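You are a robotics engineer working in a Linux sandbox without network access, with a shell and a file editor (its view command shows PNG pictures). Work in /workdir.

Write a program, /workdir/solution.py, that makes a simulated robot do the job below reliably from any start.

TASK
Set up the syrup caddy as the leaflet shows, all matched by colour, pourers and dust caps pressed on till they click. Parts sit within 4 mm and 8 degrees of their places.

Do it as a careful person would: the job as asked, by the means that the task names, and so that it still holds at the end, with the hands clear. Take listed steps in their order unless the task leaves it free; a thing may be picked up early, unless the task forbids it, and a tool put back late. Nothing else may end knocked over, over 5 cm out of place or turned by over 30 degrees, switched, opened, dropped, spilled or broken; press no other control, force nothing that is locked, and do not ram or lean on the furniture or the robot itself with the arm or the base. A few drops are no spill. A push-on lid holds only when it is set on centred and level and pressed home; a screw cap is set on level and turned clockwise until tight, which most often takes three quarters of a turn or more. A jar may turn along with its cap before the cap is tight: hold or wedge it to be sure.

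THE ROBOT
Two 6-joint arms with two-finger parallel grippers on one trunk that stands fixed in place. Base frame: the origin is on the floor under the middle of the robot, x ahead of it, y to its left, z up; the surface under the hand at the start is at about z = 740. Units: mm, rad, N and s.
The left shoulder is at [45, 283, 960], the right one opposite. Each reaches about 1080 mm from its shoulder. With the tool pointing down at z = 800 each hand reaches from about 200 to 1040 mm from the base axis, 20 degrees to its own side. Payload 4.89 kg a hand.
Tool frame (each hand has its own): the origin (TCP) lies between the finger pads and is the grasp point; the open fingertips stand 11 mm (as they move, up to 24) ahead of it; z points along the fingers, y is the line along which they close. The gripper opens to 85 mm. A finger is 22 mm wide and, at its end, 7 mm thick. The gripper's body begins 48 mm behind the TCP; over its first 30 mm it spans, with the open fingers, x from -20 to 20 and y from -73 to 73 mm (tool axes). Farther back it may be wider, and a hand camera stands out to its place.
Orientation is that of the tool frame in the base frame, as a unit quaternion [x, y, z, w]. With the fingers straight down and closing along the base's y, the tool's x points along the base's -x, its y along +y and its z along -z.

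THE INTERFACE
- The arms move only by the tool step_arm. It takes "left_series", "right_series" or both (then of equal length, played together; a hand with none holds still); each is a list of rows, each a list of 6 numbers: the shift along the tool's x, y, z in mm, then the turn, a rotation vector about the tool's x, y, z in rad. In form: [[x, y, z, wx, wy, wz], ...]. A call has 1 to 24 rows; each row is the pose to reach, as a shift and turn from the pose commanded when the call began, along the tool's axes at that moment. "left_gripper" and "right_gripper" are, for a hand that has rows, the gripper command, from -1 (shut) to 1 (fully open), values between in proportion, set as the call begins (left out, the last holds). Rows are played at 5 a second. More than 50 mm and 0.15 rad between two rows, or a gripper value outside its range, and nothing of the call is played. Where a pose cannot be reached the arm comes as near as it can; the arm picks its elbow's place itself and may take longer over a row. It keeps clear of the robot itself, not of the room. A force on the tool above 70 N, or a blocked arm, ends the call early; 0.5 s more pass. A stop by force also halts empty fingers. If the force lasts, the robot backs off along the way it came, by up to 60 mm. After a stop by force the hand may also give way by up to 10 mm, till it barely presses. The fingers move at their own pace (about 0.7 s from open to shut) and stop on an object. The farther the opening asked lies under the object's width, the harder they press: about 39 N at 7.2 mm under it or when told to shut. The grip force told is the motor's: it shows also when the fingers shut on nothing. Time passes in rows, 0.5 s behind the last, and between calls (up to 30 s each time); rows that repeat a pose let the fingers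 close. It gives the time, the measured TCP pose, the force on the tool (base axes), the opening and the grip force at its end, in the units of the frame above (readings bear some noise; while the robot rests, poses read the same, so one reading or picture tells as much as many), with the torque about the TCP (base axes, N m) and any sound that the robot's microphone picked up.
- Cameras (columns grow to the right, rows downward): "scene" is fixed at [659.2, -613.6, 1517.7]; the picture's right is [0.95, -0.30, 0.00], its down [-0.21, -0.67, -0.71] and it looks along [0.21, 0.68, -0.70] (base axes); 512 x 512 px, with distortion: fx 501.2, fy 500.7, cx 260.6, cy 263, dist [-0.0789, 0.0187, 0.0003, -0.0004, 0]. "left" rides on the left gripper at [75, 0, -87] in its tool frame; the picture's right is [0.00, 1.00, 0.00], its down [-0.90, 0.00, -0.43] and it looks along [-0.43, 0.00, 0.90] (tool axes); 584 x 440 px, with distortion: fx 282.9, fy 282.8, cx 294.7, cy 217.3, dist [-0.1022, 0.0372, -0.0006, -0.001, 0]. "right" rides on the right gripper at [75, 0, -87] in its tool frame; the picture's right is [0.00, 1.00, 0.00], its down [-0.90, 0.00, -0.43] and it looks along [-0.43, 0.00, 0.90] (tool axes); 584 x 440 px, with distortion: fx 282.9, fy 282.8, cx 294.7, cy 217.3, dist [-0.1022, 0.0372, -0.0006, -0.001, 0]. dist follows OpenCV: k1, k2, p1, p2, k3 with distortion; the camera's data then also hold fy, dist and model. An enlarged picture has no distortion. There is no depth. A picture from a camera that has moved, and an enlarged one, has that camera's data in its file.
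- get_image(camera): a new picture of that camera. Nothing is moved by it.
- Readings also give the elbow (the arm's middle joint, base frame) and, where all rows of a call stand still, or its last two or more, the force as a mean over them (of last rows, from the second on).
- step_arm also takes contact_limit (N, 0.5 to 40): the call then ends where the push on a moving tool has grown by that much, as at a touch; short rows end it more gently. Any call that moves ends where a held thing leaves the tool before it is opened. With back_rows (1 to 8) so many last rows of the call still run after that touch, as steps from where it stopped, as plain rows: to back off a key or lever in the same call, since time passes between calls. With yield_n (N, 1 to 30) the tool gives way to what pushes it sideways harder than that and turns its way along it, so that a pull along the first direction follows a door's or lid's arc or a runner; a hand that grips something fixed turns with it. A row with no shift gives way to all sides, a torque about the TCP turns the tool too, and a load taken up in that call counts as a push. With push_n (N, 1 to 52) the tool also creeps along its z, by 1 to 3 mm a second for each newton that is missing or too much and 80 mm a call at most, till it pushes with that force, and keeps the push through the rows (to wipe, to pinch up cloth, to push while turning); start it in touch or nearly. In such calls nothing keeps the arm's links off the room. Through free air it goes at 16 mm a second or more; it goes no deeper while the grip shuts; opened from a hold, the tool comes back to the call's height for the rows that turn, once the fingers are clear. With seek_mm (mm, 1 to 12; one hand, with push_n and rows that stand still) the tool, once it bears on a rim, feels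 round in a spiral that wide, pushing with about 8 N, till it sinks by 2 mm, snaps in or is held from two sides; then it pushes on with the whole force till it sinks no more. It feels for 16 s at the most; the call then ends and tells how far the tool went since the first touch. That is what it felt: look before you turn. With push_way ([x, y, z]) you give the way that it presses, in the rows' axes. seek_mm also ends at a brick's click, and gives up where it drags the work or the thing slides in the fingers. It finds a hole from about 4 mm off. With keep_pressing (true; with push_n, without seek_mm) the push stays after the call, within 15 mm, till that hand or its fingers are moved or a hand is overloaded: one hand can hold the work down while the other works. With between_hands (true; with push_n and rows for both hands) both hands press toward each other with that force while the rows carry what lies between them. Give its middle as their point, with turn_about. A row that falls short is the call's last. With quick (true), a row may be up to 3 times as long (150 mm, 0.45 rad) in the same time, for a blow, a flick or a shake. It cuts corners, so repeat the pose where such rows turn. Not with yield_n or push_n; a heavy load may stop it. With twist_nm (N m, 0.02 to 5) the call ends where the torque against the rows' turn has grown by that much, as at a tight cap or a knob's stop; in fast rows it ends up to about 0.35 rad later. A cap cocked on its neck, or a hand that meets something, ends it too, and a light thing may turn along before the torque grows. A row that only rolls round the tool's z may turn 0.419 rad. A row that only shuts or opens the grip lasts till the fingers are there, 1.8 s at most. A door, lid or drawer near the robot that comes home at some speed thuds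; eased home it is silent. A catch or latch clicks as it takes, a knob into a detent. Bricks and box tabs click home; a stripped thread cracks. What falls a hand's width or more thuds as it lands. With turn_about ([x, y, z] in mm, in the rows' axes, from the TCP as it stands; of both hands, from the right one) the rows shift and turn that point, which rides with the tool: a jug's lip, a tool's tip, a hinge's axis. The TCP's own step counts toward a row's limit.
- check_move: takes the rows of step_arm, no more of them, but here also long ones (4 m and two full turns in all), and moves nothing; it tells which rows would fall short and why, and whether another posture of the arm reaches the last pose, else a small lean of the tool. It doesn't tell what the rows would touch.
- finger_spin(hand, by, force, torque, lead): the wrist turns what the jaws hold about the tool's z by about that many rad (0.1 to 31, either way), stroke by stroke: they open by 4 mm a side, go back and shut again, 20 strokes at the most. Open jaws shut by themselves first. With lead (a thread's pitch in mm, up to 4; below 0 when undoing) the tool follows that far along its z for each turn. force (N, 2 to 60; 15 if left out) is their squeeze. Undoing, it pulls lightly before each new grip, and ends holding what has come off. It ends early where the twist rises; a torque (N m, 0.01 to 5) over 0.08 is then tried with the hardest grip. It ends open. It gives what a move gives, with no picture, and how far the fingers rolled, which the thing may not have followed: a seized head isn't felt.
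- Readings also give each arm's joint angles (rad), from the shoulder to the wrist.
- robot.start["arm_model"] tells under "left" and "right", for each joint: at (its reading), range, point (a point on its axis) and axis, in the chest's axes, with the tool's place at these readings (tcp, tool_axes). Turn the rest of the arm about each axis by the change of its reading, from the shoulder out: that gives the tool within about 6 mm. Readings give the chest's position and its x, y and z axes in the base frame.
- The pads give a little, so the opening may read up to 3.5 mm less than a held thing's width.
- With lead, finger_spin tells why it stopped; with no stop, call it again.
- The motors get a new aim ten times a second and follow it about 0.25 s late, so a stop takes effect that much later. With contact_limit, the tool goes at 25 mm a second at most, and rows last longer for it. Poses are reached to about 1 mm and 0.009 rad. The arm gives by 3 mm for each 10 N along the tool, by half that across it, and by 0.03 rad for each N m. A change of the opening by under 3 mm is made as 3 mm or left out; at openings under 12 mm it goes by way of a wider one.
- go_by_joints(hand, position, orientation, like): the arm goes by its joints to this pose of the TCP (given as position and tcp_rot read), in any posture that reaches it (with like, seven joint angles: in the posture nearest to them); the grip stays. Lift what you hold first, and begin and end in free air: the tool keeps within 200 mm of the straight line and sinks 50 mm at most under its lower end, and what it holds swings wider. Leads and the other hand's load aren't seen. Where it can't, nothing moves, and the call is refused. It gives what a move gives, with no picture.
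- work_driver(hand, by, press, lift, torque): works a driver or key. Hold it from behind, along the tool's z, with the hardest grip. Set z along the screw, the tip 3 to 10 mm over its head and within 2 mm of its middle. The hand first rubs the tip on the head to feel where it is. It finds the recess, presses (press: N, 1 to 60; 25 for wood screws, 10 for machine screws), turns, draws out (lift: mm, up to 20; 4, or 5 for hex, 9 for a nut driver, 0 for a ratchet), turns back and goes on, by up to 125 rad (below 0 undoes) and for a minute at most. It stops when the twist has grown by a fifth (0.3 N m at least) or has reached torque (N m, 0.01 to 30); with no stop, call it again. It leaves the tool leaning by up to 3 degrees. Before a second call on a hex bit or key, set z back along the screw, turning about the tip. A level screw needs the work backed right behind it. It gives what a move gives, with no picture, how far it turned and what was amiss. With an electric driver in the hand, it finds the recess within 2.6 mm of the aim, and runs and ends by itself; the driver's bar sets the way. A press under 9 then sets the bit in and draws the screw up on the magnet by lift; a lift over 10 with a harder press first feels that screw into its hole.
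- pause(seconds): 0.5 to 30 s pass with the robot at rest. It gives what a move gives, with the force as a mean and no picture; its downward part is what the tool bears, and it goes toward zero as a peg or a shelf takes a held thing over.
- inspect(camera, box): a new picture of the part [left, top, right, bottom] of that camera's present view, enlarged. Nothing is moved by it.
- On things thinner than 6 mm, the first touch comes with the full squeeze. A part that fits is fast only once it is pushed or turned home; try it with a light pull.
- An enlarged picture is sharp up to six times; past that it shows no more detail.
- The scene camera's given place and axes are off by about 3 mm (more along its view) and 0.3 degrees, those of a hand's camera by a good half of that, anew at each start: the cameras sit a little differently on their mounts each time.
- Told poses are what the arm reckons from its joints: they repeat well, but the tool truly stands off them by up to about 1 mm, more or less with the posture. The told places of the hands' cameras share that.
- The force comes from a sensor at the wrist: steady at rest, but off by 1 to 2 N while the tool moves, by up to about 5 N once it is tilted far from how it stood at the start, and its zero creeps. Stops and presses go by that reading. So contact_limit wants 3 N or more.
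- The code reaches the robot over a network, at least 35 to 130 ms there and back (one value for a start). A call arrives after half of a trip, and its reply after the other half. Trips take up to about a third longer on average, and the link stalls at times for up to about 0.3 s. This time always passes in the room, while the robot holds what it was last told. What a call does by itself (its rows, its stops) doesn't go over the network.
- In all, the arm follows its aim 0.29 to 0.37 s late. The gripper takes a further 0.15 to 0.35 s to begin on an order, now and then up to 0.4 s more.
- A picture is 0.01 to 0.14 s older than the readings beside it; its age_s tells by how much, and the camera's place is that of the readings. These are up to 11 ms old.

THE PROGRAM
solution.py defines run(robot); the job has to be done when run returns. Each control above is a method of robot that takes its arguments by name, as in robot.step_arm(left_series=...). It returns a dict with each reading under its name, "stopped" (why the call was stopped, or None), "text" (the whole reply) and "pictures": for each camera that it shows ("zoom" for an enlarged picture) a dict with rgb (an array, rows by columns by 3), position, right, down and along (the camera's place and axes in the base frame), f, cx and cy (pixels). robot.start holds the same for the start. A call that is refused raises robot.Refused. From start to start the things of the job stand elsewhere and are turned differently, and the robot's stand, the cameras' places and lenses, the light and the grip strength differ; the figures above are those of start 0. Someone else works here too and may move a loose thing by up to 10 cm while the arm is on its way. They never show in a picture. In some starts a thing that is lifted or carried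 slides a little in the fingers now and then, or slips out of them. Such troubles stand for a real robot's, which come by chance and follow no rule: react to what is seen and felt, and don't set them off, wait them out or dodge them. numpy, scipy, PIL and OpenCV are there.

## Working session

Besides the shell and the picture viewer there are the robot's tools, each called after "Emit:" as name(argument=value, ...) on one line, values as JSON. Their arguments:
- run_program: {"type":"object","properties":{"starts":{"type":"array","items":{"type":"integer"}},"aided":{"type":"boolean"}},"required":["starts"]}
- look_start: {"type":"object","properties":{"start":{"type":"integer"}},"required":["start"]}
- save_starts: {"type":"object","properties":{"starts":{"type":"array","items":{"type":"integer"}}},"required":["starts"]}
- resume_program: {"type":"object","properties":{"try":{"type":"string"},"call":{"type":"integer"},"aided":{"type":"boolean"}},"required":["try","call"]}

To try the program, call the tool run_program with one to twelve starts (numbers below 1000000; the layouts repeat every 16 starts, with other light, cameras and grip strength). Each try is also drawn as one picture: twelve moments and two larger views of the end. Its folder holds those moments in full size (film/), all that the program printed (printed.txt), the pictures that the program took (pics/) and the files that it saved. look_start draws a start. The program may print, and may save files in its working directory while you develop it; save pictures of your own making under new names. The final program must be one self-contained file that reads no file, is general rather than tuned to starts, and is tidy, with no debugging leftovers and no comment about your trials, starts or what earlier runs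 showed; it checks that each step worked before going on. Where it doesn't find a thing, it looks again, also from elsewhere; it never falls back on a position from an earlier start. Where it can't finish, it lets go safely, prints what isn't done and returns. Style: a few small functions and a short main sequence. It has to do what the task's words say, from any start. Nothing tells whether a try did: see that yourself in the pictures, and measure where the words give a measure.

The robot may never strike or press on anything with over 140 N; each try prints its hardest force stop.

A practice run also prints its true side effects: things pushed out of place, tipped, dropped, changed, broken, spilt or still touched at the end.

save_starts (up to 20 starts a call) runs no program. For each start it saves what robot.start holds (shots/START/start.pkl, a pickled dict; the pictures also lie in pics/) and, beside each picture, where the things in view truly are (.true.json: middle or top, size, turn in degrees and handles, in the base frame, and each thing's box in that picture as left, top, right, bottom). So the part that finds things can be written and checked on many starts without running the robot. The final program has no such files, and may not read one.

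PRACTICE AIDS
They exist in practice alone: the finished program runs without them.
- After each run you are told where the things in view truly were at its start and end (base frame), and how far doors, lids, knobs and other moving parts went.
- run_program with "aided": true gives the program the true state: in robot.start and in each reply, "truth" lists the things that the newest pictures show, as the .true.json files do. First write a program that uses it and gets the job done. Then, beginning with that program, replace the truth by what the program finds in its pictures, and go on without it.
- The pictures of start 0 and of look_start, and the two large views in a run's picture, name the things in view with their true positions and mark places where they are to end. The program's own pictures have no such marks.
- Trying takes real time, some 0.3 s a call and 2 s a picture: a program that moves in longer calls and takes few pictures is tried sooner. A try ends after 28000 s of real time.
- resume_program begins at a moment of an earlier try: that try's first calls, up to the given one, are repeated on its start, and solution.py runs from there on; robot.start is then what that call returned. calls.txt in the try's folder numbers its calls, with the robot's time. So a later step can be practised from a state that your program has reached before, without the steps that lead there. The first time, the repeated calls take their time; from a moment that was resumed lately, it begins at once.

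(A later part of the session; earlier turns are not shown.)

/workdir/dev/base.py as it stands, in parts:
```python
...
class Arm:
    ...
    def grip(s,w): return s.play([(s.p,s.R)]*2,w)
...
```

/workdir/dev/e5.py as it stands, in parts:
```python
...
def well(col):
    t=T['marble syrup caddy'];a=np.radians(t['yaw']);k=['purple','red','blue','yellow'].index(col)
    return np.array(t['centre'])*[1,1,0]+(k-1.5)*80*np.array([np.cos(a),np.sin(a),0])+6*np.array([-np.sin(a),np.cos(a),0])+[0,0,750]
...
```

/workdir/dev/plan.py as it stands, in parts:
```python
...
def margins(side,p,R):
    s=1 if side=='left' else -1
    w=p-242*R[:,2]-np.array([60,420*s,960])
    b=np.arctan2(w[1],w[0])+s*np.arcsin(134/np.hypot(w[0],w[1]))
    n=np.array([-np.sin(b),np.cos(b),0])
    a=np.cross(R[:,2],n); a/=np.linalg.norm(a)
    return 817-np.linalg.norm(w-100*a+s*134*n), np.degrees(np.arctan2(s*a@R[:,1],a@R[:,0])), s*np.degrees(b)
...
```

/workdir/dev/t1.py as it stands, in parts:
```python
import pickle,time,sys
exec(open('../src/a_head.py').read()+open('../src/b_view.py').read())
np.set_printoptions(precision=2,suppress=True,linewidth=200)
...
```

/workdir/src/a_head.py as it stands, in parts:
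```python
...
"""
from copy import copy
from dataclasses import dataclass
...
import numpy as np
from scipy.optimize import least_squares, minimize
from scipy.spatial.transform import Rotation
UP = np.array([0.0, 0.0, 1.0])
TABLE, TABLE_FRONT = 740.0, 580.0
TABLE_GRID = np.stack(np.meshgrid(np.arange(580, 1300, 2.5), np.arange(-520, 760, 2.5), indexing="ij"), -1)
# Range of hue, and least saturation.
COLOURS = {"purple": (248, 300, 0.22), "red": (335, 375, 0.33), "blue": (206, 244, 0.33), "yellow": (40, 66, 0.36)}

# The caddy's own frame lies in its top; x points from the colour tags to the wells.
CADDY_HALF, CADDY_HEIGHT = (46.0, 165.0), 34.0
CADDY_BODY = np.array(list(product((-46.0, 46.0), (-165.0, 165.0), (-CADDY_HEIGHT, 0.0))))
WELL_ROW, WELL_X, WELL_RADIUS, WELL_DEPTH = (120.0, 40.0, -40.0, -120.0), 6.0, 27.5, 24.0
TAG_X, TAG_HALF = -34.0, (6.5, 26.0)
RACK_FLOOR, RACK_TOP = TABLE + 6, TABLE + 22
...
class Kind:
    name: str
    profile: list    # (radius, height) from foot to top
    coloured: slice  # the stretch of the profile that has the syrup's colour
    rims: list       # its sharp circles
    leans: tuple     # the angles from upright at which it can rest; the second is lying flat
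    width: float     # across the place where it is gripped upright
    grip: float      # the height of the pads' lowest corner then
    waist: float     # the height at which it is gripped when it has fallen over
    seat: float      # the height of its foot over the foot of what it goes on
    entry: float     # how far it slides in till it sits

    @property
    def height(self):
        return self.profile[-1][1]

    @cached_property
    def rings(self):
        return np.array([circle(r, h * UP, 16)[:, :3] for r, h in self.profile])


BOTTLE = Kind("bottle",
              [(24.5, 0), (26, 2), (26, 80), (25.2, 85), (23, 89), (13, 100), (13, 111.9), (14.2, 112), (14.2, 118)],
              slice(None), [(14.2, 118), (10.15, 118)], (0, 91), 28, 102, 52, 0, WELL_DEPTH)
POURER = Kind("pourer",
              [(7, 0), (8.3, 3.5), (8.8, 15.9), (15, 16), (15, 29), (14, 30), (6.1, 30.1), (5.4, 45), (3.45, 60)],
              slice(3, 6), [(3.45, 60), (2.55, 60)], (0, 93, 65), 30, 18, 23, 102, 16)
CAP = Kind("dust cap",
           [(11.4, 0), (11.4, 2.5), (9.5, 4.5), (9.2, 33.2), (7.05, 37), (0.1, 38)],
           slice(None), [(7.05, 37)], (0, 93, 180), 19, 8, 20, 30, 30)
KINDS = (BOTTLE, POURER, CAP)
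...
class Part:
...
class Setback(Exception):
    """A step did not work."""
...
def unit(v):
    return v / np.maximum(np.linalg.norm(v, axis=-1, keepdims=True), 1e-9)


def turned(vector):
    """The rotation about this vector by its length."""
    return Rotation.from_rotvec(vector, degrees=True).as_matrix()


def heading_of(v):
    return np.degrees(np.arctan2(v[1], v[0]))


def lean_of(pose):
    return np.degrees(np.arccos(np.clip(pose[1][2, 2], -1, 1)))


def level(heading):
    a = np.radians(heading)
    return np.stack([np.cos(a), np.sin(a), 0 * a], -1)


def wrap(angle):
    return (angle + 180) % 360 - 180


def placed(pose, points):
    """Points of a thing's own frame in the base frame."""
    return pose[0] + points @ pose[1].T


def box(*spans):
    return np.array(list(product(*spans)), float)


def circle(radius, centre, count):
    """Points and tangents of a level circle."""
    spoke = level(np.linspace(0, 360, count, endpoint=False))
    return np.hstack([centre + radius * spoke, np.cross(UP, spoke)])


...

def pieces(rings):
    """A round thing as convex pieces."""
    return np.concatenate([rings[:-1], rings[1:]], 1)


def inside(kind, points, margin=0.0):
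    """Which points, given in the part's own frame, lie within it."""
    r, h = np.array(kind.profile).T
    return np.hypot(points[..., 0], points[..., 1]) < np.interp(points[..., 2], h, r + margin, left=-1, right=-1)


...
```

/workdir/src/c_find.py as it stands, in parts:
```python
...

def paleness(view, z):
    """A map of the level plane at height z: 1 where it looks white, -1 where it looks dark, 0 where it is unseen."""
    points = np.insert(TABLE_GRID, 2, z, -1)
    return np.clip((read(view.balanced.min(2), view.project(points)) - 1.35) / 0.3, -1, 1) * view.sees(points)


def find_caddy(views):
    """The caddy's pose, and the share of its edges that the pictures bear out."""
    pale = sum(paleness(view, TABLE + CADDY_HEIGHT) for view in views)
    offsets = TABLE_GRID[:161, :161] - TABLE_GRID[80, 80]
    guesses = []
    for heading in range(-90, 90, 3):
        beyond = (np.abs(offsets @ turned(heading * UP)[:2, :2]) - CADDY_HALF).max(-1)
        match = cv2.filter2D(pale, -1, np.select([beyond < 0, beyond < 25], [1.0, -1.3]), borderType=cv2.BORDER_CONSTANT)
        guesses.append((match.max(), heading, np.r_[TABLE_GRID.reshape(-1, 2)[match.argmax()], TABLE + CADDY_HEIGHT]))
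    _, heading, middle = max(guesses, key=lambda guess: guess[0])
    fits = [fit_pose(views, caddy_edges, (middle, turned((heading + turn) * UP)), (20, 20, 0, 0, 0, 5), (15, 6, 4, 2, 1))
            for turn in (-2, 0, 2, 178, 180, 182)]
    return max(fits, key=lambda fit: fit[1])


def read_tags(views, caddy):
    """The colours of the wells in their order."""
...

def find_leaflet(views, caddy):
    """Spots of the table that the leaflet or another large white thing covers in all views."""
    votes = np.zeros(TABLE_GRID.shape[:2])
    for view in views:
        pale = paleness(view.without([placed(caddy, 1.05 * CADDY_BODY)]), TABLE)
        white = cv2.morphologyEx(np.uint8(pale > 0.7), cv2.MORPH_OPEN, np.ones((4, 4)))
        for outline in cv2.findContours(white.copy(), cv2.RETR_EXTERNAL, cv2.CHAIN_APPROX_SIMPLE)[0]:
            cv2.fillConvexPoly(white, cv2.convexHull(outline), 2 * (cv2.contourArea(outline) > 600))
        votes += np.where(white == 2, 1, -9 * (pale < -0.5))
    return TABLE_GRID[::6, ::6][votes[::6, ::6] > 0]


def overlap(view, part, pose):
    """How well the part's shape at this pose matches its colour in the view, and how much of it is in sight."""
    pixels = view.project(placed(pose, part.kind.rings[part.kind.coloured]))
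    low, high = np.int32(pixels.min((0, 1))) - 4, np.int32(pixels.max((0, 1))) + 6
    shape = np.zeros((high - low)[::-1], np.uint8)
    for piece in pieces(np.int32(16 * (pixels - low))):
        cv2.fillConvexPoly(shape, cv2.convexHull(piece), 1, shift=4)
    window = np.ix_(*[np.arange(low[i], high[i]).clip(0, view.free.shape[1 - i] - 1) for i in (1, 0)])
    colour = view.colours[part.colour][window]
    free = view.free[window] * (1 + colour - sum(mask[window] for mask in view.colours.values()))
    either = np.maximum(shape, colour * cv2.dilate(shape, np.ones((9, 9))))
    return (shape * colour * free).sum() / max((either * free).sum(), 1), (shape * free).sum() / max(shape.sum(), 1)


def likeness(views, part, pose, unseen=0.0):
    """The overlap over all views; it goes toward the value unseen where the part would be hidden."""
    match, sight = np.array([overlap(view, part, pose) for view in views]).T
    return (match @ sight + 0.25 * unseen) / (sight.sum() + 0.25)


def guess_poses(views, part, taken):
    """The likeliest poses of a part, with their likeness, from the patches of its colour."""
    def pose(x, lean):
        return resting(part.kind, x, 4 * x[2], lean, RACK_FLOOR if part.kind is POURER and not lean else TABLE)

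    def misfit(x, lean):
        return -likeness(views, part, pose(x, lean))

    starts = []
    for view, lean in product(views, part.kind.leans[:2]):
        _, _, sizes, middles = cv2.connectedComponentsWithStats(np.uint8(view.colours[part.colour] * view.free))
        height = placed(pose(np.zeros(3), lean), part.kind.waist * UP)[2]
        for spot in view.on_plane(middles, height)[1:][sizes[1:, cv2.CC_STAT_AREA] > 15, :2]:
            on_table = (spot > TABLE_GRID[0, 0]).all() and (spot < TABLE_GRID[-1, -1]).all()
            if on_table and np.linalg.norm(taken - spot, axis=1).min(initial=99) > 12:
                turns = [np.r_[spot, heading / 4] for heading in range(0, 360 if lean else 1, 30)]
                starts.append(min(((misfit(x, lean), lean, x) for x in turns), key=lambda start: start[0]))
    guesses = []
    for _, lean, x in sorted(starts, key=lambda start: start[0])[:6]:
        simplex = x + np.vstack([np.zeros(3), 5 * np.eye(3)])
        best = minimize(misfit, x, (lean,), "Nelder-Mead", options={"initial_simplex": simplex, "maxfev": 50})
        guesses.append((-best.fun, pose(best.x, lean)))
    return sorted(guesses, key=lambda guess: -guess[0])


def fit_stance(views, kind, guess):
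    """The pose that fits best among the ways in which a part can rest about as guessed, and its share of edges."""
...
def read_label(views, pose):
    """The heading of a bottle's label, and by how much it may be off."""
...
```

```bash
cd /workdir/src; python - <<'EOF'
s=open('c_find.py').read()
old=s[s.index("def paleness"):s.index("    offsets = TABLE_GRID")]
new='''def from_above(view, mask, z):
    """A mask as a map of the level plane at height z: 1 where it is set, -1 where it isn't, 0 where that is unseen."""
    points = np.insert(TABLE_GRID, 2, z, -1)
    return (2 * read(mask, view.project(points)) - 1) * view.sees(points)


def find_caddy(views):
    """The caddy's pose, and the share of its edges that the pictures bear out."""
    white = sum(from_above(view, view.white, TABLE + CADDY_HEIGHT) for view in views)
'''
s=s.replace(old,new).replace("cv2.filter2D(pale,","cv2.filter2D(white,")
old=s[s.index("def find_leaflet"):s.index("def overlap")]
new='''def footprint(maps):
    """The cells of the table's map that large convex things cover in all the views that see them."""
    votes = 0
    for seen in maps:
        cells = cv2.morphologyEx(np.uint8(seen > 0.5), cv2.MORPH_OPEN, np.ones((3, 3)))
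        for outline in cv2.findContours(cells, cv2.RETR_EXTERNAL, cv2.CHAIN_APPROX_SIMPLE)[0]:
            if cv2.contourArea(outline) > 250:
                cv2.fillConvexPoly(cells, cv2.convexHull(outline), 2)
        votes += np.where(cells == 2, 1, -len(maps) * (seen < -0.5))
    return votes > 0


'''
s=s.replace(old,new)
s=s.replace('''            on_table = (spot > TABLE_GRID[0, 0]).all() and (spot < TABLE_GRID[-1, -1]).all()
            if on_table and np.linalg.norm(taken - spot, axis=1).min(initial=99) > 12:
''','''            if allowed[cell_of(spot)]:
''').replace("def guess_poses(views, part, taken)","def guess_poses(views, part, allowed)")
open('c_find.py','w').write(s)

s=open('b_view.py').read()
old=s[s.index("    @cached_property\n    def colours"):s.index("    def edge_strength")]
new='''    @cached_property
    def white(self):
        return np.clip((self.balanced.min(2) - 1.05) / 0.6, 0, 1)

    @cached_property
    def colours(self):
        return {name: self.mask(*shade) for name, shade in COLOURS.items()}

    def mask(self, low, high, least):
        hue, saturation, value = cv2.split(cv2.cvtColor(self.balanced, cv2.COLOR_RGB2HSV))
        return np.float32(((hue - low) % 360 < high - low) & (saturation > least) & (value > 0.45))

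'''
s=s.replace(old,new);open('b_view.py','w').write(s)

s=open('a_head.py').read()
s=s.replace('''TABLE_GRID = np.stack(np.meshgrid(np.arange(580, 1300, 2.5), np.arange(-520, 760, 2.5), indexing="ij"), -1)
''','''CELL = 2.5
TABLE_GRID = np.stack(np.meshgrid(np.arange(TABLE_FRONT, 1300, CELL), np.arange(-520, 760, CELL), indexing="ij"), -1)

''').replace('''"yellow": (40, 66, 0.36)}
''','''"yellow": (40, 66, 0.36)}
BEECH = (18, 48, 0.18)
''').replace('''def box(''','''def cell_of(points):
    """The index of the table's map under these points."""
    cells = np.clip(np.round((points[..., :2] - TABLE_GRID[0, 0]) / CELL), 0, np.subtract(TABLE_GRID.shape[:2], 1))
    return tuple(np.moveaxis(cells.astype(int), -1, 0))


def box(''')
s=s.replace('''    @cached_property
    def rings(self):
        return np.array([circle(r, h * UP, 16)[:, :3] for r, h in self.profile])
''','''    def radius_at(self, height):
        r, h = np.array(self.profile).T
        return np.interp(height, h, r, left=-1, right=-1)

    @cached_property
    def rings(self):
        return np.array([circle(r, h * UP, 16)[:, :3] for r, h in self.profile])
''')
s=s.replace('''    r, h = np.array(kind.profile).T
    return np.hypot(points[..., 0], points[..., 1]) < np.interp(points[..., 2], h, r + margin, left=-1, right=-1)
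''','''    return np.hypot(points[..., 0], points[..., 1]) < kind.radius_at(points[..., 2]) + margin
''')
s=s.replace('''def pieces(rings):
    """A round thing as convex pieces."""
    return np.concatenate([rings[:-1], rings[1:]], 1)
''','''def pieces(rings):
    """A round thing as convex pieces."""
    return list(np.concatenate([rings[:-1], rings[1:]], 1))


def solids_of(kind, pose):
    return pieces(placed(pose, kind.rings))
''')
open('a_head.py','w').write(s)
EOF
cat > d_hand.py <<'EOF'
# ---------------------------------------------------------------- the arms

SHOULDER = np.array([60.0, 420.0, 960.0])
CAMERA, CAMERA_PITCH = np.array([75.0, 0.0, -87.0]), 25.5
PAD_HALF, WIDE_OPEN, FINGER_ROOM = 11.0, 85.0, 16.0
TRAVEL_HEIGHT, CARRY_PACE = 975.0, 15.0

# Postures of the left hand; the right one mirrors them.
PARKED = (560, 400, 1060, 40, 40)
LOOKOUTS = [(650, 150, 1090, 0, 40), (620, 330, 1090, 28, 35), (830, 150, 1130, 5, 25)]


def attitude(heading, tilt):
    return turned(heading * UP) @ turned([0, -tilt, 0]) @ np.diag([1.0, -1.0, -1.0])


def pose_of(posture):
    return posture[:3], attitude(*posture[3:])


def raised(posture, by):
    return posture + np.r_[by * UP, 0, 0]


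def viewpoint(point, heading, tilt, distance, above):
    """The posture from which the hand's camera sees a point this many degrees above the picture's middle."""
    sight = turned([0, above - CAMERA_PITCH, 0]) @ UP
    return np.r_[point - attitude(heading, tilt) @ (CAMERA + distance * sight), heading, tilt]


def finger_tip(width):
    """How far the fingertips stand ahead of the TCP."""
    return np.sqrt(57.5 ** 2 - (width / 2 - 5.5) ** 2) - 33


def hand_points(width):
    """Points on the fingers, the gripper and its camera, in tool axes."""
    gap = width / 2
    layers = [(11, gap, gap + 8, finger_tip(width)), (11, gap, gap + 12, 10), (13, gap, gap + 17, -3),
              (14, gap, gap + 26, -14), (16, gap, gap + 33, -25), (20, gap, gap + 38, -38), (20, 0, 70, -50),
              (20, 0, 73, -65), (38, 0, 45, -80), (42, 0, 45, -110), (42, 0, 45, -140), (45, 0, 45, -180)]
    points = [box((-x, 0, x), np.outer((-1, 1), np.linspace(inner, outer, 4)).ravel(), [z]) for x, inner, outer, z in layers]
    return np.vstack(points + [CAMERA + box((-20, 20), (-22, 0, 22), (-25, 5))])


def finger_solids(width):
    """What the gripper hides from its own camera, in tool axes."""
    gap, tip = width / 2 + 0.5, finger_tip(width)
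    finger = [box((-12, 12), (gap, gap + 14), (-30, tip + 1)), box((-15, 15), (gap, gap + 34), (-50, tip - 40))]
    return finger + [solid * (1, -1, 1) for solid in finger] + [box((-21, 21), (-75, 75), (-78, -48))]


def wrist_of(side, pose):
    """The wrist's middle, and how far outward the arm's plane swings."""
    wrist = pose[0] - 242 * pose[1][:, 2]
    x, y, _ = wrist * (1, side, 1) - SHOULDER
    return wrist, np.degrees(np.arctan2(y, x) + np.arcsin(min(134 / np.hypot(x, y), 1)))


def arm_ease(side, posture):
    """1 where the arm takes this posture with room to spare, 0 at one of its limits, less beyond."""
    pose = _, R = pose_of(posture)
    wrist, swing = wrist_of(side, pose)
    outward = level(side * (swing + 90))
    axis = unit(np.cross(R[:, 2], side * outward))
    forearm_end = wrist - 100 * axis + 134 * outward
    reach = 817 - np.linalg.norm(forearm_end * (1, side, 1) - SHOULDER)
    roll = np.degrees(np.arccos(np.clip(axis @ R[:, 0], -1, 1)))
    fold = abs(R[:, 2] @ outward)
    over_table = max(forearm_end[2] - TABLE, TABLE_FRONT - max(forearm_end[0], wrist[0] - 100 * axis[0])) - 50
    return min(1, reach / 30, (roll - 6) / 8, (13 - swing) / 6, (0.8 - fold) / 0.08, over_table / 15)


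def unwound(side, posture):
    """The posture with its heading counted so that no turn between two of them crosses the wrist's end stop."""
    _, swing = wrist_of(side, pose_of(posture))
    return np.r_[posture[:3], side * ((side * posture[3] - swing) % 360 + swing), posture[4]]


class Hand:
    def __init__(self, robot, name):
        self.robot, self.name, self.side = robot, name, 1 if name == "left" else -1
        self.mount = np.zeros(6)
        self.part = self.held = self.held_width = None  # what it holds, and that thing's pose in tool axes
        self.heard = ""
        self.note(robot.start)
        self.first_pose, self.first_view = self.pose, View(robot.start["pictures"][name], self.mount)

    def note(self, reply):
        p, R = np.array(reply[self.name + "_position"]), Rotation.from_quat(reply[self.name + "_tcp_rot"]).as_matrix()
        self.pose = p, R
        self.posture = np.r_[p, heading_of(R[:, 1]) + 90, np.degrees(np.arctan2(R[2, 0], -R[2, 2]))]
        self.width = reply[self.name + "_grip_width"]
        self.heard += reply.get("heard") or ""

    @property
    def load_pose(self):
        return placed(self.pose, self.held[0]), self.pose[1] @ self.held[1]

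    def own(self, posture):
        return np.multiply(posture, (1.0, self.side, 1, self.side, 1))

    def play(self, poses, width=None, **options):
        """One call of step_arm; gives the reason if it was stopped."""
        p, R = self.pose
        options[self.name + "_series"] = [np.r_[(to - p) @ R, Rotation.from_matrix(R.T @ axes).as_rotvec()].tolist()
                                          for to, axes in poses]
        if width is not None:
            options[self.name + "_gripper"] = float(2 * min(width / WIDE_OPEN, 1) - 1)
        reply = self.robot.step_arm(**options)
        self.note(reply)
        if self.part and (self.width < self.held_width - 5 or "left the tool" in (reply["stopped"] or "")):
            raise Setback("it slipped in the fingers")
        return reply["stopped"]

    def follow(self, postures, pace=38.0, **options):
        """Moves through these postures by at most pace mm a row; tells whether a contact_limit ended the move."""
        corners = [unwound(self.side, posture) for posture in (self.posture, *postures)]
        poses = []
        for start, end in zip(corners, corners[1:]):
            rows = int(max(np.linalg.norm((end - start)[:3]) / pace, np.linalg.norm((end - start)[3:]) / 7)) + 1
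            poses += [pose_of(posture) for posture in np.linspace(start, end, rows + 1)[1:]]
        for chunk in np.array_split(np.arange(len(poses)), (len(poses) + 22) // 23):
            rows = [poses[i] for i in (*chunk, chunk[-1])]
            stopped = self.play(rows, **options)
            if stopped and "contact_limit" in options:
                return True
            if stopped or np.linalg.norm(self.pose[0] - rows[-1][0]) > 10:
                raise Setback(f"the {self.name} arm didn't get there")
        return False

    def travel(self, posture, width=None):
        """Moves the empty hand up, over everything and down."""
        if self.posture[2] < TRAVEL_HEIGHT - 10:
            self.follow([raised(self.posture, TRAVEL_HEIGHT - self.posture[2])], 25)
        if np.linalg.norm(self.posture - posture) > 3:
            self.follow([raised(posture, max(TRAVEL_HEIGHT - posture[2], 0))] * 2, width=width)
        if posture[2] < TRAVEL_HEIGHT:
            self.follow([posture], 25)

    def lower(self, posture):
        """Goes gently to the posture, or till it touches; gives the height that is left."""
        self.follow([posture], 4, contact_limit=5)
        return self.posture[2] - posture[2]

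    def press(self, force, **options):
        self.play([self.pose] * 10, push_n=force, push_way=(-UP @ self.pose[1]).tolist(), **options)

    def set_fingers(self, width):
        self.play([self.pose] * 3, width)

    def let_go(self):
        self.part = None
        self.set_fingers(self.held_width + FINGER_ROOM)

    def view(self, picture):
        return View(picture, self.mount).without([placed(self.pose, solid) for solid in finger_solids(self.width)])

    def look(self):
        return self.view(self.robot.get_image(camera=self.name)["pictures"][self.name])

    def zoom(self, points):
        """An enlarged view of these points."""
        pixels = self.first_view.project(placed(self.first_pose, (points.reshape(-1, 3) - self.pose[0]) @ self.pose[1]))
        size = np.array(self.first_view.free.shape[::-1])
        half = size / 2 * np.clip(((np.ptp(pixels, axis=0) + 30) / size).max(), 1 / 6, 0.9)
        middle = np.clip((pixels.min(0) + pixels.max(0)) / 2, half, size - half)
        reply = self.robot.inspect(camera=self.name, box=[int(edge) for edge in np.r_[middle - half, middle + half]])
        return self.view(reply["pictures"]["zoom"])


EOF
cat > e_plan.py <<'EOF'
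# ---------------------------------------------------------------- planning

HEADINGS = np.arange(-21.0, 100.0, 3.0)
UPRIGHT_TILTS, TILT_RANGE = (28, 34, 40, 46, 52), (-35, 65)


class Obstacles:
    """The heights of what stands on the table, grown by several margins."""
    MARGINS = (0, 2.5, 5, 7.5, 10, 12.5, 35)

    def __init__(self, heights):
        discs = [cv2.getStructuringElement(cv2.MORPH_ELLIPSE, (2 * round(m / CELL) + 1,) * 2) for m in self.MARGINS]
        self.grown = {m: cv2.dilate(heights, disc) + m for m, disc in zip(self.MARGINS, discs)}

    def rise(self, points, margin):
        """How much higher each set of points must be to keep this margin."""
        return (self.grown[margin][cell_of(points)] - points[..., 2]).max(-1)

    def ease(self, side, posture, points):
        """As arm_ease, but the hand must also get down to the posture with room round these points of it."""
        points = placed(pose_of(posture), points)
        room = sum(self.rise(points, margin) < 0 for margin in self.MARGINS[:-1]) / 5 - 0.2
        from_above = arm_ease(side, raised(posture, max(TRAVEL_HEIGHT - posture[2], 45)))
        return min(arm_ease(side, posture), from_above + 0.2, room)

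    def free_spot(self, near):
        room = CELL * cv2.distanceTransform(np.uint8(self.grown[0] < TABLE), cv2.DIST_L2, 5)
        merit = np.minimum(room, 90) - 0.25 * np.linalg.norm(TABLE_GRID - near, axis=-1)
        return np.r_[TABLE_GRID.reshape(-1, 2)[np.where(TABLE_GRID[..., 0] > 690, merit, -np.inf).argmax()], TABLE]


@dataclass
class Move:
    ease: float
    hand: Hand
    pick: np.ndarray
    place: np.ndarray


def grip_on(kind, pose, heading, tilt):
    """The posture that grips a part, the part's width between the fingers, and its pose in tool axes."""
    R = attitude(heading, tilt)
    if lean_of(pose) < 20:
        width = kind.width
        p = placed(pose, kind.grip * UP) - R @ (-PAD_HALF, 0, finger_tip(width))
    else:
        end_to_end = abs(R[:, 1] @ pose[1][:, 2]) > 0.7
        width, middle = (kind.height, kind.height / 2) if end_to_end else (2 * kind.radius_at(kind.waist), kind.waist)
        p = placed(pose, middle * UP) - R[:, 2] * (finger_tip(width) - 10)
        corners = placed((p, R), box((-PAD_HALF, PAD_HALF), [0], [finger_tip(width)]))
        p[2] += max(TABLE + 2.5 - corners[:, 2].min(), 0)
    return np.r_[p, heading, tilt], width, ((pose[0] - p) @ R, R.T @ pose[1])


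def posture_for(kind, held, spot, heading, tilt):
    """The posture that brings a held part's waist over the spot and its lowest point to the spot's height."""
    R = attitude(heading, tilt)
    waist, surface = placed(held, kind.waist * UP) @ R.T, placed(held, kind.rings) @ R.T
    return np.r_[spot[:2] - waist[:2], spot[2] - surface[..., 2].min(), heading, tilt]


def grips_to_try(part, stand):
    """Rows of (headings at the pick or None for any, tilt at the pick, tilt at the place)."""
    lean, heading = lean_of(part.pose), heading_of(part.pose[1][:, 2])
    tilts = range(TILT_RANGE[0], 56, 5)
    if lean < 20:
        return [(None, tilt, tilt) for tilt in UPRIGHT_TILTS]
    if lean > 160:
        rows = [] if stand else [(None, tilt, tilt - 90) for tilt in tilts]
    elif stand:
        rows = [([heading], tilt, tilt + lean) for tilt in tilts]
    else:
        turns = (0, 180) if part.kind.height + FINGER_ROOM > WIDE_OPEN else (0, 90, 180, 270)
        rows = [([heading + turn], tilt, tilt) for turn in turns for tilt in tilts[::2]]
    return [row for row in rows if TILT_RANGE[0] <= row[2] <= TILT_RANGE[1]]


def plan_move(hands, part, spot, obstacles, turn=None, stand=True):
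    """The easiest way to grip a part and bring it to the spot, turned about as asked and upright if stand is set."""
    best, best_merit = Move(-np.inf, None, None, None), -np.inf
    for hand, (headings, tilt, last_tilt) in product(hands, grips_to_try(part, stand)):
        grips = [grip_on(part.kind, part.pose, heading, tilt) for heading in headings or hand.side * HEADINGS]
        _, width, held = grips[0]
        picks = np.array([grip[0] for grip in grips])
        places = np.array([posture_for(part.kind, held, spot, heading, last_tilt) for heading in hand.side * HEADINGS])
        points = hand_points(width + FINGER_ROOM)
        at_pick, at_place = (np.array([obstacles.ease(hand.side, q, points) for q in qs]) for qs in (picks, places))
        ease = np.minimum(at_pick[:, None], at_place)
        merit = ease + 0.05 * (at_pick[:, None] + at_place) - 0.004 * abs(last_tilt - 40)
        merit -= 0.001 * (np.abs(hand.side * picks[:, 3:4] - 20) * (headings is None) + np.abs(HEADINGS - 10))
        if turn is not None:
            short = turn - (places[:, 3] - picks[:, 3:4])
            merit = 0.2 * merit - 0.02 * np.maximum(np.abs(short), 1.5) - 10 * np.maximum(0.4 - ease, 0)
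        i, j = np.unravel_index(merit.argmax(), merit.shape)
        if merit[i, j] > best_merit:
            heading = places[j, 3] + (0 if turn is None else np.clip(short[i, j], -2, 2))
            best_merit = merit[i, j]
            best = Move(ease[i, j], hand, picks[i], posture_for(part.kind, held, spot, heading, last_tilt))
    return best


def plan_route(hand, goal, obstacles):
    """A low way for a loaded hand to the goal, round what stands on the table or else over it."""
    start, goal = unwound(hand.side, hand.posture), unwound(hand.side, goal)
    points = np.vstack([hand_points(hand.held_width), placed(hand.held, hand.part.kind.rings).reshape(-1, 3)])
    steps = np.linspace(start, goal, 100)
    offsets = np.array([points @ attitude(*step[3:]).T for step in steps])
    floor = TABLE + 14 - offsets[..., 2].min(1)

    def by_way_of(via):
        corners = np.array([start[:2], via, goal[:2]])
        along = np.r_[0, np.cumsum(np.linalg.norm(np.diff(corners, axis=0), axis=1) + 1e-6)]
        way = np.c_[np.array([np.interp(np.linspace(0, along[-1], len(steps)), along, c) for c in corners.T]).T, floor]
        rise, wide_rise = (np.maximum(obstacles.rise(way[:, None] + offsets, margin), 0) for margin in (10, 35))
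        way[:, 2] += rise
        return along[-1] * np.mean(1 + 0.04 * rise + 0.01 * wide_rise), along[-1], np.c_[way, steps[:, 3:]]

    middle = (start[:2] + goal[:2]) / 2
    vias = [via for via in middle + box(range(-240, 121, 40), range(-280, 281, 40)) if via[0] > TABLE_FRONT + 110]
    ways = sorted(map(by_way_of, [middle] + vias), key=lambda way: way[0])
    _, length, way = next((way for way in ways if min(arm_ease(hand.side, q) for q in way[2][::4]) > 0), ways[0])
    rows = int(max(length / CARRY_PACE, np.linalg.norm((goal - start)[3:]) / 6)) + 2
    way[:, 2] = maximum_filter1d(way[:, 2], 2 * (len(way) // (rows - 1)) + 3)
    return way[np.linspace(0, len(way) - 1, rows).round().astype(int)]


EOF
sed -i 's/^from scipy.optimize/from scipy.ndimage import maximum_filter1d\nfrom scipy.optimize/' a_head.py
cat > f_scene.py <<'EOF'
# ---------------------------------------------------------------- what is where

class Scene:
    """The two hands, and what they have seen of the things on the table."""

    def __init__(self, robot):
        self.hands = [Hand(robot, "left"), Hand(robot, "right")]
        self.parts = {(kind, colour): Part(kind, colour) for kind in (BOTTLE, CAP, POURER) for colour in COLOURS}
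        self.caddy = self.well_colours = self.leaflet = self.rack = None

    def base_of(self, part):
        """The part that this one goes on."""
        return None if part.kind is BOTTLE else self.parts[KINDS[KINDS.index(part.kind) - 1], part.colour]

    def seat_of(self, part):
        """Where the part's foot belongs."""
        if part.kind is BOTTLE:
            return placed(self.caddy, np.array([WELL_X, WELL_ROW[self.well_colours.index(part.colour)], -WELL_DEPTH]))
        return self.base_of(part).pose[0] + part.kind.seat * UP

    def is_at_seat(self, part):
        return lean_of(part.pose) < 20 and np.linalg.norm(part.pose[0] - self.seat_of(part)) < 5

    def others(self, part):
        """The standing or lying parts but for this one."""
        return [other for other in self.parts.values() if other.pose and other is not part]

    def obstacles(self, part=None, seating=False):
        """What the hand has to keep clear of; when seating, that is not the part's own bottle, nor the rack under it."""
        heights = np.float32(np.maximum((TABLE + 100) * self.leaflet, RACK_TOP * self.rack))
        if seating and lean_of(part.pose) < 20:
            heights[self.rack] = 0
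        on_caddy = (np.abs((TABLE_GRID - self.caddy[0][:2]) @ self.caddy[1][:2, :2]) < CADDY_HALF).all(-1)
        heights[on_caddy] = TABLE + CADDY_HEIGHT
        for other in self.others(part):
            if not (seating and other.done and other.colour == part.colour):
                for h in np.linspace(0, other.kind.height, 25):
                    middle, radius = placed(other.pose, h * UP), other.kind.radius_at(h)
                    disc = cell_of(middle[:2] + DISC * radius)
                    heights[disc] = np.maximum(heights[disc], middle[2] + radius * np.hypot(*other.pose[1][:2, 2]) + 2)
        return Obstacles(heights)

    def zoom_on(self, hand, part, pose):
        """An enlarged view of a part at this pose, without what is in front of it."""
        def distance(kind, pose):
            return np.linalg.norm(placed(pose, kind.waist * UP) - view.p)

        view = hand.zoom(placed(pose, part.kind.rings))
        things = [(other.kind, other.pose) for other in self.others(part)]
        things += [(hand.part.kind, hand.load_pose)] if hand.part else []
        return view.without([solid for thing in things if distance(*thing) < distance(part.kind, pose)
                             for solid in solids_of(*thing)])

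    def without_others(self, views, part=None):
        solids = [solid for other in self.others(part) for solid in solids_of(other.kind, other.pose)]
        return [view.without(solids) for view in views]

    def use(self, hand):
        """Parks the other hand to make room for this one."""
        for other in self.hands:
            if other is not hand:
                other.travel(other.own(PARKED))
        return hand

    def look_round(self, lookout):
        for hand in sorted(self.hands, key=lambda hand: hand.side * hand.posture[1]):
            hand.travel(hand.own(lookout), WIDE_OPEN)
        return [hand.look() for hand in self.hands]

    def calibrate(self, lookout):
        """Finds the caddy, measures by it how each hand's camera sits on its mount, and reads the colour tags."""
        self.caddy, share = find_caddy(self.look_round(lookout))
        if share < 0.4:
            raise Setback("the caddy isn't in sight")
        for hand in self.hands:
            hand.mount = np.zeros(6)
        all_views = []
        for hand, view in [(hand, hand.look()) for hand in self.hands][::-1]:
            self.use(hand)
            views = [view]
            for heading, tilt, distance in ((8, 30, 310), (8, 60, 430), (40, 45, 340)):
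                postures = [viewpoint(self.caddy[0], hand.side * (heading - less), tilt, distance, 12) for less in (0, 15)]
                for posture in [posture for posture in postures if arm_ease(hand.side, posture) > 0.3][:1]:
                    hand.travel(posture)
                    views.append(hand.look())
            hand.mount, self.caddy, share = fit_mount(views, self.caddy)
            if share < 0.7:
                raise Setback("the views of the caddy don't agree")
            all_views += views
        self.well_colours = read_tags(all_views, self.caddy)

    def survey(self, wanted):
        """Looks whether things are still where they were and finds those that aren't, from elsewhere if need be."""
        for lookout in LOOKOUTS:
            views = self.look_round(lookout)
            self.track_caddy(views)
            if lookout is LOOKOUTS[0]:
                self.map_table(views)
            tags = placed(self.caddy, box((TAG_X - 9, TAG_X + 9), (-150, 150), [0]))
            views = [view.without([tags]) for view in views]
            loose = [part for part in self.parts.values() if not part.done]
            for part in loose:
                if part.pose and likeness(self.without_others(views, part), part, part.pose, 0.6) < 0.4:
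                    part.pose = None
            for part in loose * 2:
                part.pose = part.pose or self.find(views, part)
            if all(part.pose for part in wanted):
                return

    def track_caddy(self, views):
        views = self.without_others(views)
        caddy, share = fit_pose(views, caddy_edges, self.caddy, (5, 5, 0, 0, 0, 2), (6, 3, 1.5))
        if share < 0.7:
            caddy, share = max((caddy, share), find_caddy(views), key=lambda fit: fit[1])
        if share > 0.5:
            for part in self.others(None):
                if part.done:
                    part.pose = placed(caddy, (part.pose[0] - self.caddy[0]) @ self.caddy[1]), part.pose[1]
            self.caddy = caddy

    def map_table(self, views):
        views = [view.without([placed(self.caddy, 1.05 * CADDY_BODY)]) for view in views]
        self.leaflet = footprint([from_above(view, view.white, TABLE) for view in views])
        self.rack = footprint([from_above(view, view.mask(*BEECH), RACK_TOP) for view in views])
        self.leaflet &= cv2.dilate(np.uint8(self.rack), np.ones((13, 13))) == 0

    def find(self, views, part):
        """A part's pose, guessed from its colour and borne out by its outline in an enlarged picture, or None."""
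        views = self.without_others(views, part)
        guesses = guess_poses(views, part, np.pad(~self.leaflet[1:-1, 1:-1], 1))
        if part.kind is BOTTLE or self.base_of(part).done:
            seated = self.seat_of(part), np.eye(3)
            guesses.append((likeness(views, part, seated) + 0.1, seated))
        for merit, guess in sorted(guesses, key=lambda guess: -guess[0])[:3]:
            if merit > 0.3:
                hand, _ = max(zip(self.hands, views),
                              key=lambda pair: np.prod(overlap(pair[1], part, guess)) * pair[1].scale(guess[0]))
                pose, share = fit_stance([self.zoom_on(hand, part, guess)], part.kind, guess)
                if share > 0.5:
                    return pose
        return None

    def label_turn(self, bottle):
        """By how much a standing bottle has to turn for its label to face the way of the tags."""
        front = heading_of(self.caddy[1][:, 0])
        obstacles, views, label = self.obstacles(), [], None
        for hand, aside in product(self.hands, (45, 30, 65, 10, -10)):
            posture = viewpoint(bottle.pose[0] + 56 * UP, front + hand.side * aside, 50, 340, 22)
            if obstacles.ease(hand.side, posture, hand_points(WIDE_OPEN)) > 0.3:
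                self.use(hand).travel(posture, WIDE_OPEN)
                view = self.zoom_on(hand, bottle, bottle.pose)
                pose, share = fit_part([view], BOTTLE, bottle.pose, (5, 5, 0.3, 0, 0, 0), (6, 2, 1))
                if share < 0.4:
                    bottle.pose = None
                    raise Setback("it isn't where it was seen")
                bottle.pose = pose
                views.append(view)
                label, doubt = read_label(views, pose)
                if doubt < 3.5:
                    break
        if label is None:
            raise Setback("its label can't be looked at")
        return wrap(front + 180 - label)


EOF
sed -i 's/^# Range of hue/DISC = np.array([spot for spot in product(np.linspace(-1, 1, 31), repeat=2) if np.hypot(*spot) <= 1])\n\n# Range of hue/' a_head.py
cat > g_job.py <<'EOF'
# ---------------------------------------------------------------- handling the parts

ATTEMPTS = 12
LABEL_TOLERANCE = 3.0
PRESS_FORCES = (24, 34, 44, 52)
HAND_OVER_SPOT = np.array([790.0, -30.0])


def pick_up(scene, part, move):
    """Goes over the part, measures it closely, comes down and grips it."""
    hand, kind, heading, tilt = scene.use(move.hand), part.kind, *move.pick[3:]
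    _, width, _ = grip_on(kind, part.pose, heading, tilt)
    upright = lean_of(part.pose) < 20
    hover = kind.height - kind.grip + 18 if upright else 60
    hand.travel(raised(move.pick, hover), width + FINGER_ROOM)
    spread = (8, 8, 3 if kind is POURER else 0.3, 0, 0, 0) if upright else (8, 8, 0.3, 1, 1, 10)
    pose, share = fit_part([scene.zoom_on(hand, part, part.pose)], kind, part.pose, spread, (7, 3, 1, 0.5))
    if share < 0.45:
        part.pose = None
        raise Setback("it isn't where it was seen")
    heading += heading_of((pose[1] @ part.pose[1].T)[:, 0])
    part.pose = pose
    posture, width, _ = grip_on(kind, pose, heading, tilt)
    hand.follow([raised(posture, hover - 8)])
    if hand.lower(posture) > 4:
        part.pose = None
        raise Setback("the fingers met something on their way down")
    hand.set_fingers(0)
    p, R = hand.pose
    hand.held_width, part.pose = hand.width, None
    if abs(hand.width + 1 - width) > 4:
        hand.let_go()
        raise Setback("the fingers didn't close on it")
    hand.part, hand.held = part, ((pose[0] - p) @ R, R.T @ pose[1])


def straighten(hand):
    """Measures how the held part sits in the fingers; gives the tilt at which it stands upright."""
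    kind, (p, R) = hand.part.kind, hand.load_pose
    view = hand.zoom(placed((p, R), kind.rings))
    axes = turned(hand.posture[3] * UP)
    fits = []
    for slide, swing in product((0, 5, 10), (0, -5, 5, -12, 12)):
        leaning = turned(swing * axes[:, 1]) @ R
        guess = p + (kind.grip + 10) * (R - leaning)[:, 2] - slide * R[:, 2], leaning
        fits.append(fit_part([view], kind, guess, (5, 3, 4, 0.3, 3, 0), (5, 2, 1, 0.5, 0.3), axes))
        if fits[-1][1] > 0.7:
            break
    (p, R), share = max(fits, key=lambda fit: fit[1])
    if share > 0.45:
        hand.held = (p - hand.pose[0]) @ hand.pose[1], hand.pose[1].T @ R
    forward, _, up = hand.load_pose[1][:, 2] @ axes
    return hand.posture[4] + np.clip(np.degrees(np.arctan2(forward, up)), -15, 15)


def set_down(scene, hand, place):
    """Carries the held part to a free place on the table and leaves it there."""
    part = hand.part
    hand.follow(plan_route(hand, place, scene.obstacles(part)), CARRY_PACE + 1)
    if lean_of(hand.load_pose) < 20:
        spot = np.r_[placed(hand.load_pose, part.kind.waist * UP)[:2], TABLE]
        tilt = straighten(hand)
        place = posture_for(part.kind, hand.held, spot, place[3], tilt)
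        hand.follow([raised(place, 8)], CARRY_PACE)
    hand.lower(raised(place, -2))
    hand.let_go()


def measure_seat(scene, hand):
    """Where the held part's foot belongs, as this hand's camera sees it now."""
    base = scene.base_of(hand.part)
    if base:
        pose, share = fit_part([scene.zoom_on(hand, base, base.pose)], base.kind, base.pose, (5, 5, 0, 0, 0, 0), (6, 2, 1, 0.5))
    else:
        views = [hand.look(), hand.zoom(scene.seat_of(hand.part) + box((-60, 60), (-60, 60), [WELL_DEPTH]))]
        views = [view.without(solids_of(BOTTLE, hand.load_pose)) for view in scene.without_others(views)]
        pose, share = fit_pose(views, caddy_edges, scene.caddy, (5, 5, 0, 0, 0, 1), (6, 2, 1, 0.7))
    if share < 0.45:
        raise Setback("its seat isn't where it was seen")
    if base:
        base.pose = pose
    else:
        scene.caddy = pose
    return scene.seat_of(hand.part)


def insert(scene, hand, place):
    """Carries the held part to its seat and lowers it in, looking again each time that it meets the rim."""
    kind = hand.part.kind
    back = -85 * unit(level(place[3]) + scene.caddy[1][:, 0])
    look = raised(place, kind.entry + 14) + np.r_[back, 0, 0]
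    hand.follow([*plan_route(hand, look, scene.obstacles(hand.part)), look], CARRY_PACE + 1)
    for attempt in range(3):
        tilt = straighten(hand)
        place = posture_for(kind, hand.held, measure_seat(scene, hand), place[3], tilt)
        hand.follow([raised(place, kind.entry + 14)], CARRY_PACE)
        hand.follow([raised(place, kind.entry + 8)])
        hand.follow([raised(place, kind.entry + 4)])
        if hand.lower(raised(place, -1.5)) > kind.entry / 2 and attempt:
            hand.press(9, seek_mm=4)
        if hand.posture[2] - place[2] < kind.entry / 2:
            return
        hand.follow([raised(place, kind.entry + 14)] * 2 + [look], CARRY_PACE)
    raise Setback("it doesn't go into its seat")


def press_home(scene, hand):
    """Presses the held part down till it clicks, lets go and looks that it has stayed there."""
    part = hand.part
    for force in PRESS_FORCES:
        hand.press(force)
        if "snap" in hand.heard:
            break
    hand.play([(hand.pose[0] + 0.15 * force * UP, hand.pose[1])] * 2)
    hand.let_go()
    hand.follow([raised(hand.posture, part.kind.height + 5)], CARRY_PACE)
    seated = scene.seat_of(part), np.eye(3)
    pose, share = fit_part([scene.zoom_on(hand, part, seated)], part.kind, seated, (3, 3, 0, 0, 0, 0), (4, 2, 1, 0.5))
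    if share < 0.45:
        raise Setback("it isn't on its seat")
    part.pose, part.done = pose, "snap" in hand.heard
    if not part.done:
        raise Setback("it didn't click")


def turn_in_well(hand, heading):
    foot, start = hand.load_pose[0], hand.posture
    hand.follow([posture_for(BOTTLE, hand.held, foot + 2 * UP, step, start[4]) for step in np.linspace(start[3], heading, 8)])
    hand.lower(raised(hand.posture, -3))


def make_room(scene, part):
    """Stands a fallen part up; where that can't be done at once, brings it to an open spot first."""
    obstacles = scene.obstacles(part)
    spots = [obstacles.free_spot((700, np.clip(part.pose[0][1], -limit, limit))) for limit in (300, 50)]
    moves = []
    for stand, spot in product((True, False), spots):
        moves.append(plan_move(scene.hands, part, spot, obstacles, stand=stand))
        if moves[-1].ease > 0.15:
            break
    return max(moves, key=lambda move: move.ease)


def advance(scene, part):
    """Takes the next step that brings a part toward its place."""
    turn = scene.label_turn(part) if part.kind is BOTTLE and lean_of(part.pose) < 20 else None
    in_seat = scene.is_at_seat(part)
    if in_seat and turn is not None and abs(turn) < LABEL_TOLERANCE:
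        part.done = True
        return
    to_seat = lean_of(part.pose) < 20
    if to_seat:
        obstacles = scene.obstacles(part, seating=True)
        move = plan_move(scene.hands, part, scene.seat_of(part), obstacles, turn)
        if move.ease < 0.3 and not in_seat and np.linalg.norm(part.pose[0][:2] - HAND_OVER_SPOT) > 100:
            spot = scene.obstacles(part).free_spot(HAND_OVER_SPOT)
            move, to_seat = plan_move(scene.hands, part, spot, obstacles), False
    else:
        move = make_room(scene, part)
    if move.ease < 0:
        raise Setback("no hand can get at it")
    hand = move.hand
    pick_up(scene, part, move)
    hand.heard = ""
    if not to_seat:
        return set_down(scene, hand, move.place)
    if not in_seat:
        insert(scene, hand, move.place)
    if part.kind is not BOTTLE:
        return press_home(scene, hand)
    if in_seat:
        turn_in_well(hand, move.place[3])
    hand.let_go()
    part.pose = scene.seat_of(part), np.eye(3)
    part.done = abs(scene.label_turn(part)) < LABEL_TOLERANCE and scene.is_at_seat(part)


def free_hand(scene, hand):
    """Leaves the hand empty after a setback: what it holds goes down gently, on a free spot if it is still held well."""
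    if hand.part and hand.width > hand.held_width - 5:
        obstacles = scene.obstacles(hand.part)
        spot, points = obstacles.free_spot(hand.pose[0][:2] - (60, 0)), hand_points(hand.width + FINGER_ROOM)
        places = [posture_for(hand.part.kind, hand.held, spot, heading, hand.posture[4]) for heading in hand.side * HEADINGS]
        with suppress(Setback):
            set_down(scene, hand, max(places, key=lambda place: obstacles.ease(hand.side, place, points)))
    if hand.part:
        hand.part = None
        if hand.width > 3:
            hand.lower(raised(hand.posture, TABLE - hand.posture[2]))
            hand.let_go()


def put_in_place(scene, part):
    for _ in range(ATTEMPTS):
        try:
            scene.survey([part])
            if not part.pose:
                raise Setback("it can't be found")
            advance(scene, part)
        except (Setback, scene.hands[0].robot.Refused) as setback:
            print(f"{part}: {setback}")
            for hand in scene.hands:
                free_hand(scene, hand)
        if part.done:
            return


def get_ready(scene):
    for hand in scene.hands:
        if abs(hand.posture[1]) > PARKED[1]:
            hand.follow([np.r_[hand.posture[0], hand.side * 250, PARKED[2], hand.posture[3:]]])
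    for lookout in LOOKOUTS[:1] + LOOKOUTS:
        try:
            scene.calibrate(lookout)
            return scene.survey(scene.parts.values())
        except Setback as setback:
            print(setback)
    raise Setback("the caddy wasn't found")


def run(robot):
    scene = Scene(robot)
    try:
        get_ready(scene)
        for kind in KINDS:
            parts = [part for part in scene.parts.values() if part.kind is kind]
            for part in sorted(parts, key=lambda part: np.linalg.norm(part.pose[0] - scene.caddy[0]) if part.pose else np.inf):
                if kind is BOTTLE or scene.base_of(part).done:
                    put_in_place(scene, part)
        scene.use(None)
    except (Setback, robot.Refused) as setback:
        print(setback)
    left = [str(part) for part in scene.parts.values() if not part.done]
    print("Not done: " + ", ".join(left) if left else "The caddy is set up.")
EOF
sed -i 's/^from copy import copy/from contextlib import suppress\nfrom copy import copy/' a_head.py
cat *.py > /tmp/s.py; python -m py_compile /tmp/s.py; wc -l /tmp/s.py; python -c "import pyflakes" 
```

```text
1170 /tmp/s.pyTraceback (most recent call last):
  File "<string>", line 1, in <module>
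    import pyflakes
ModuleNotFoundError: No module named 'pyflakes'
```

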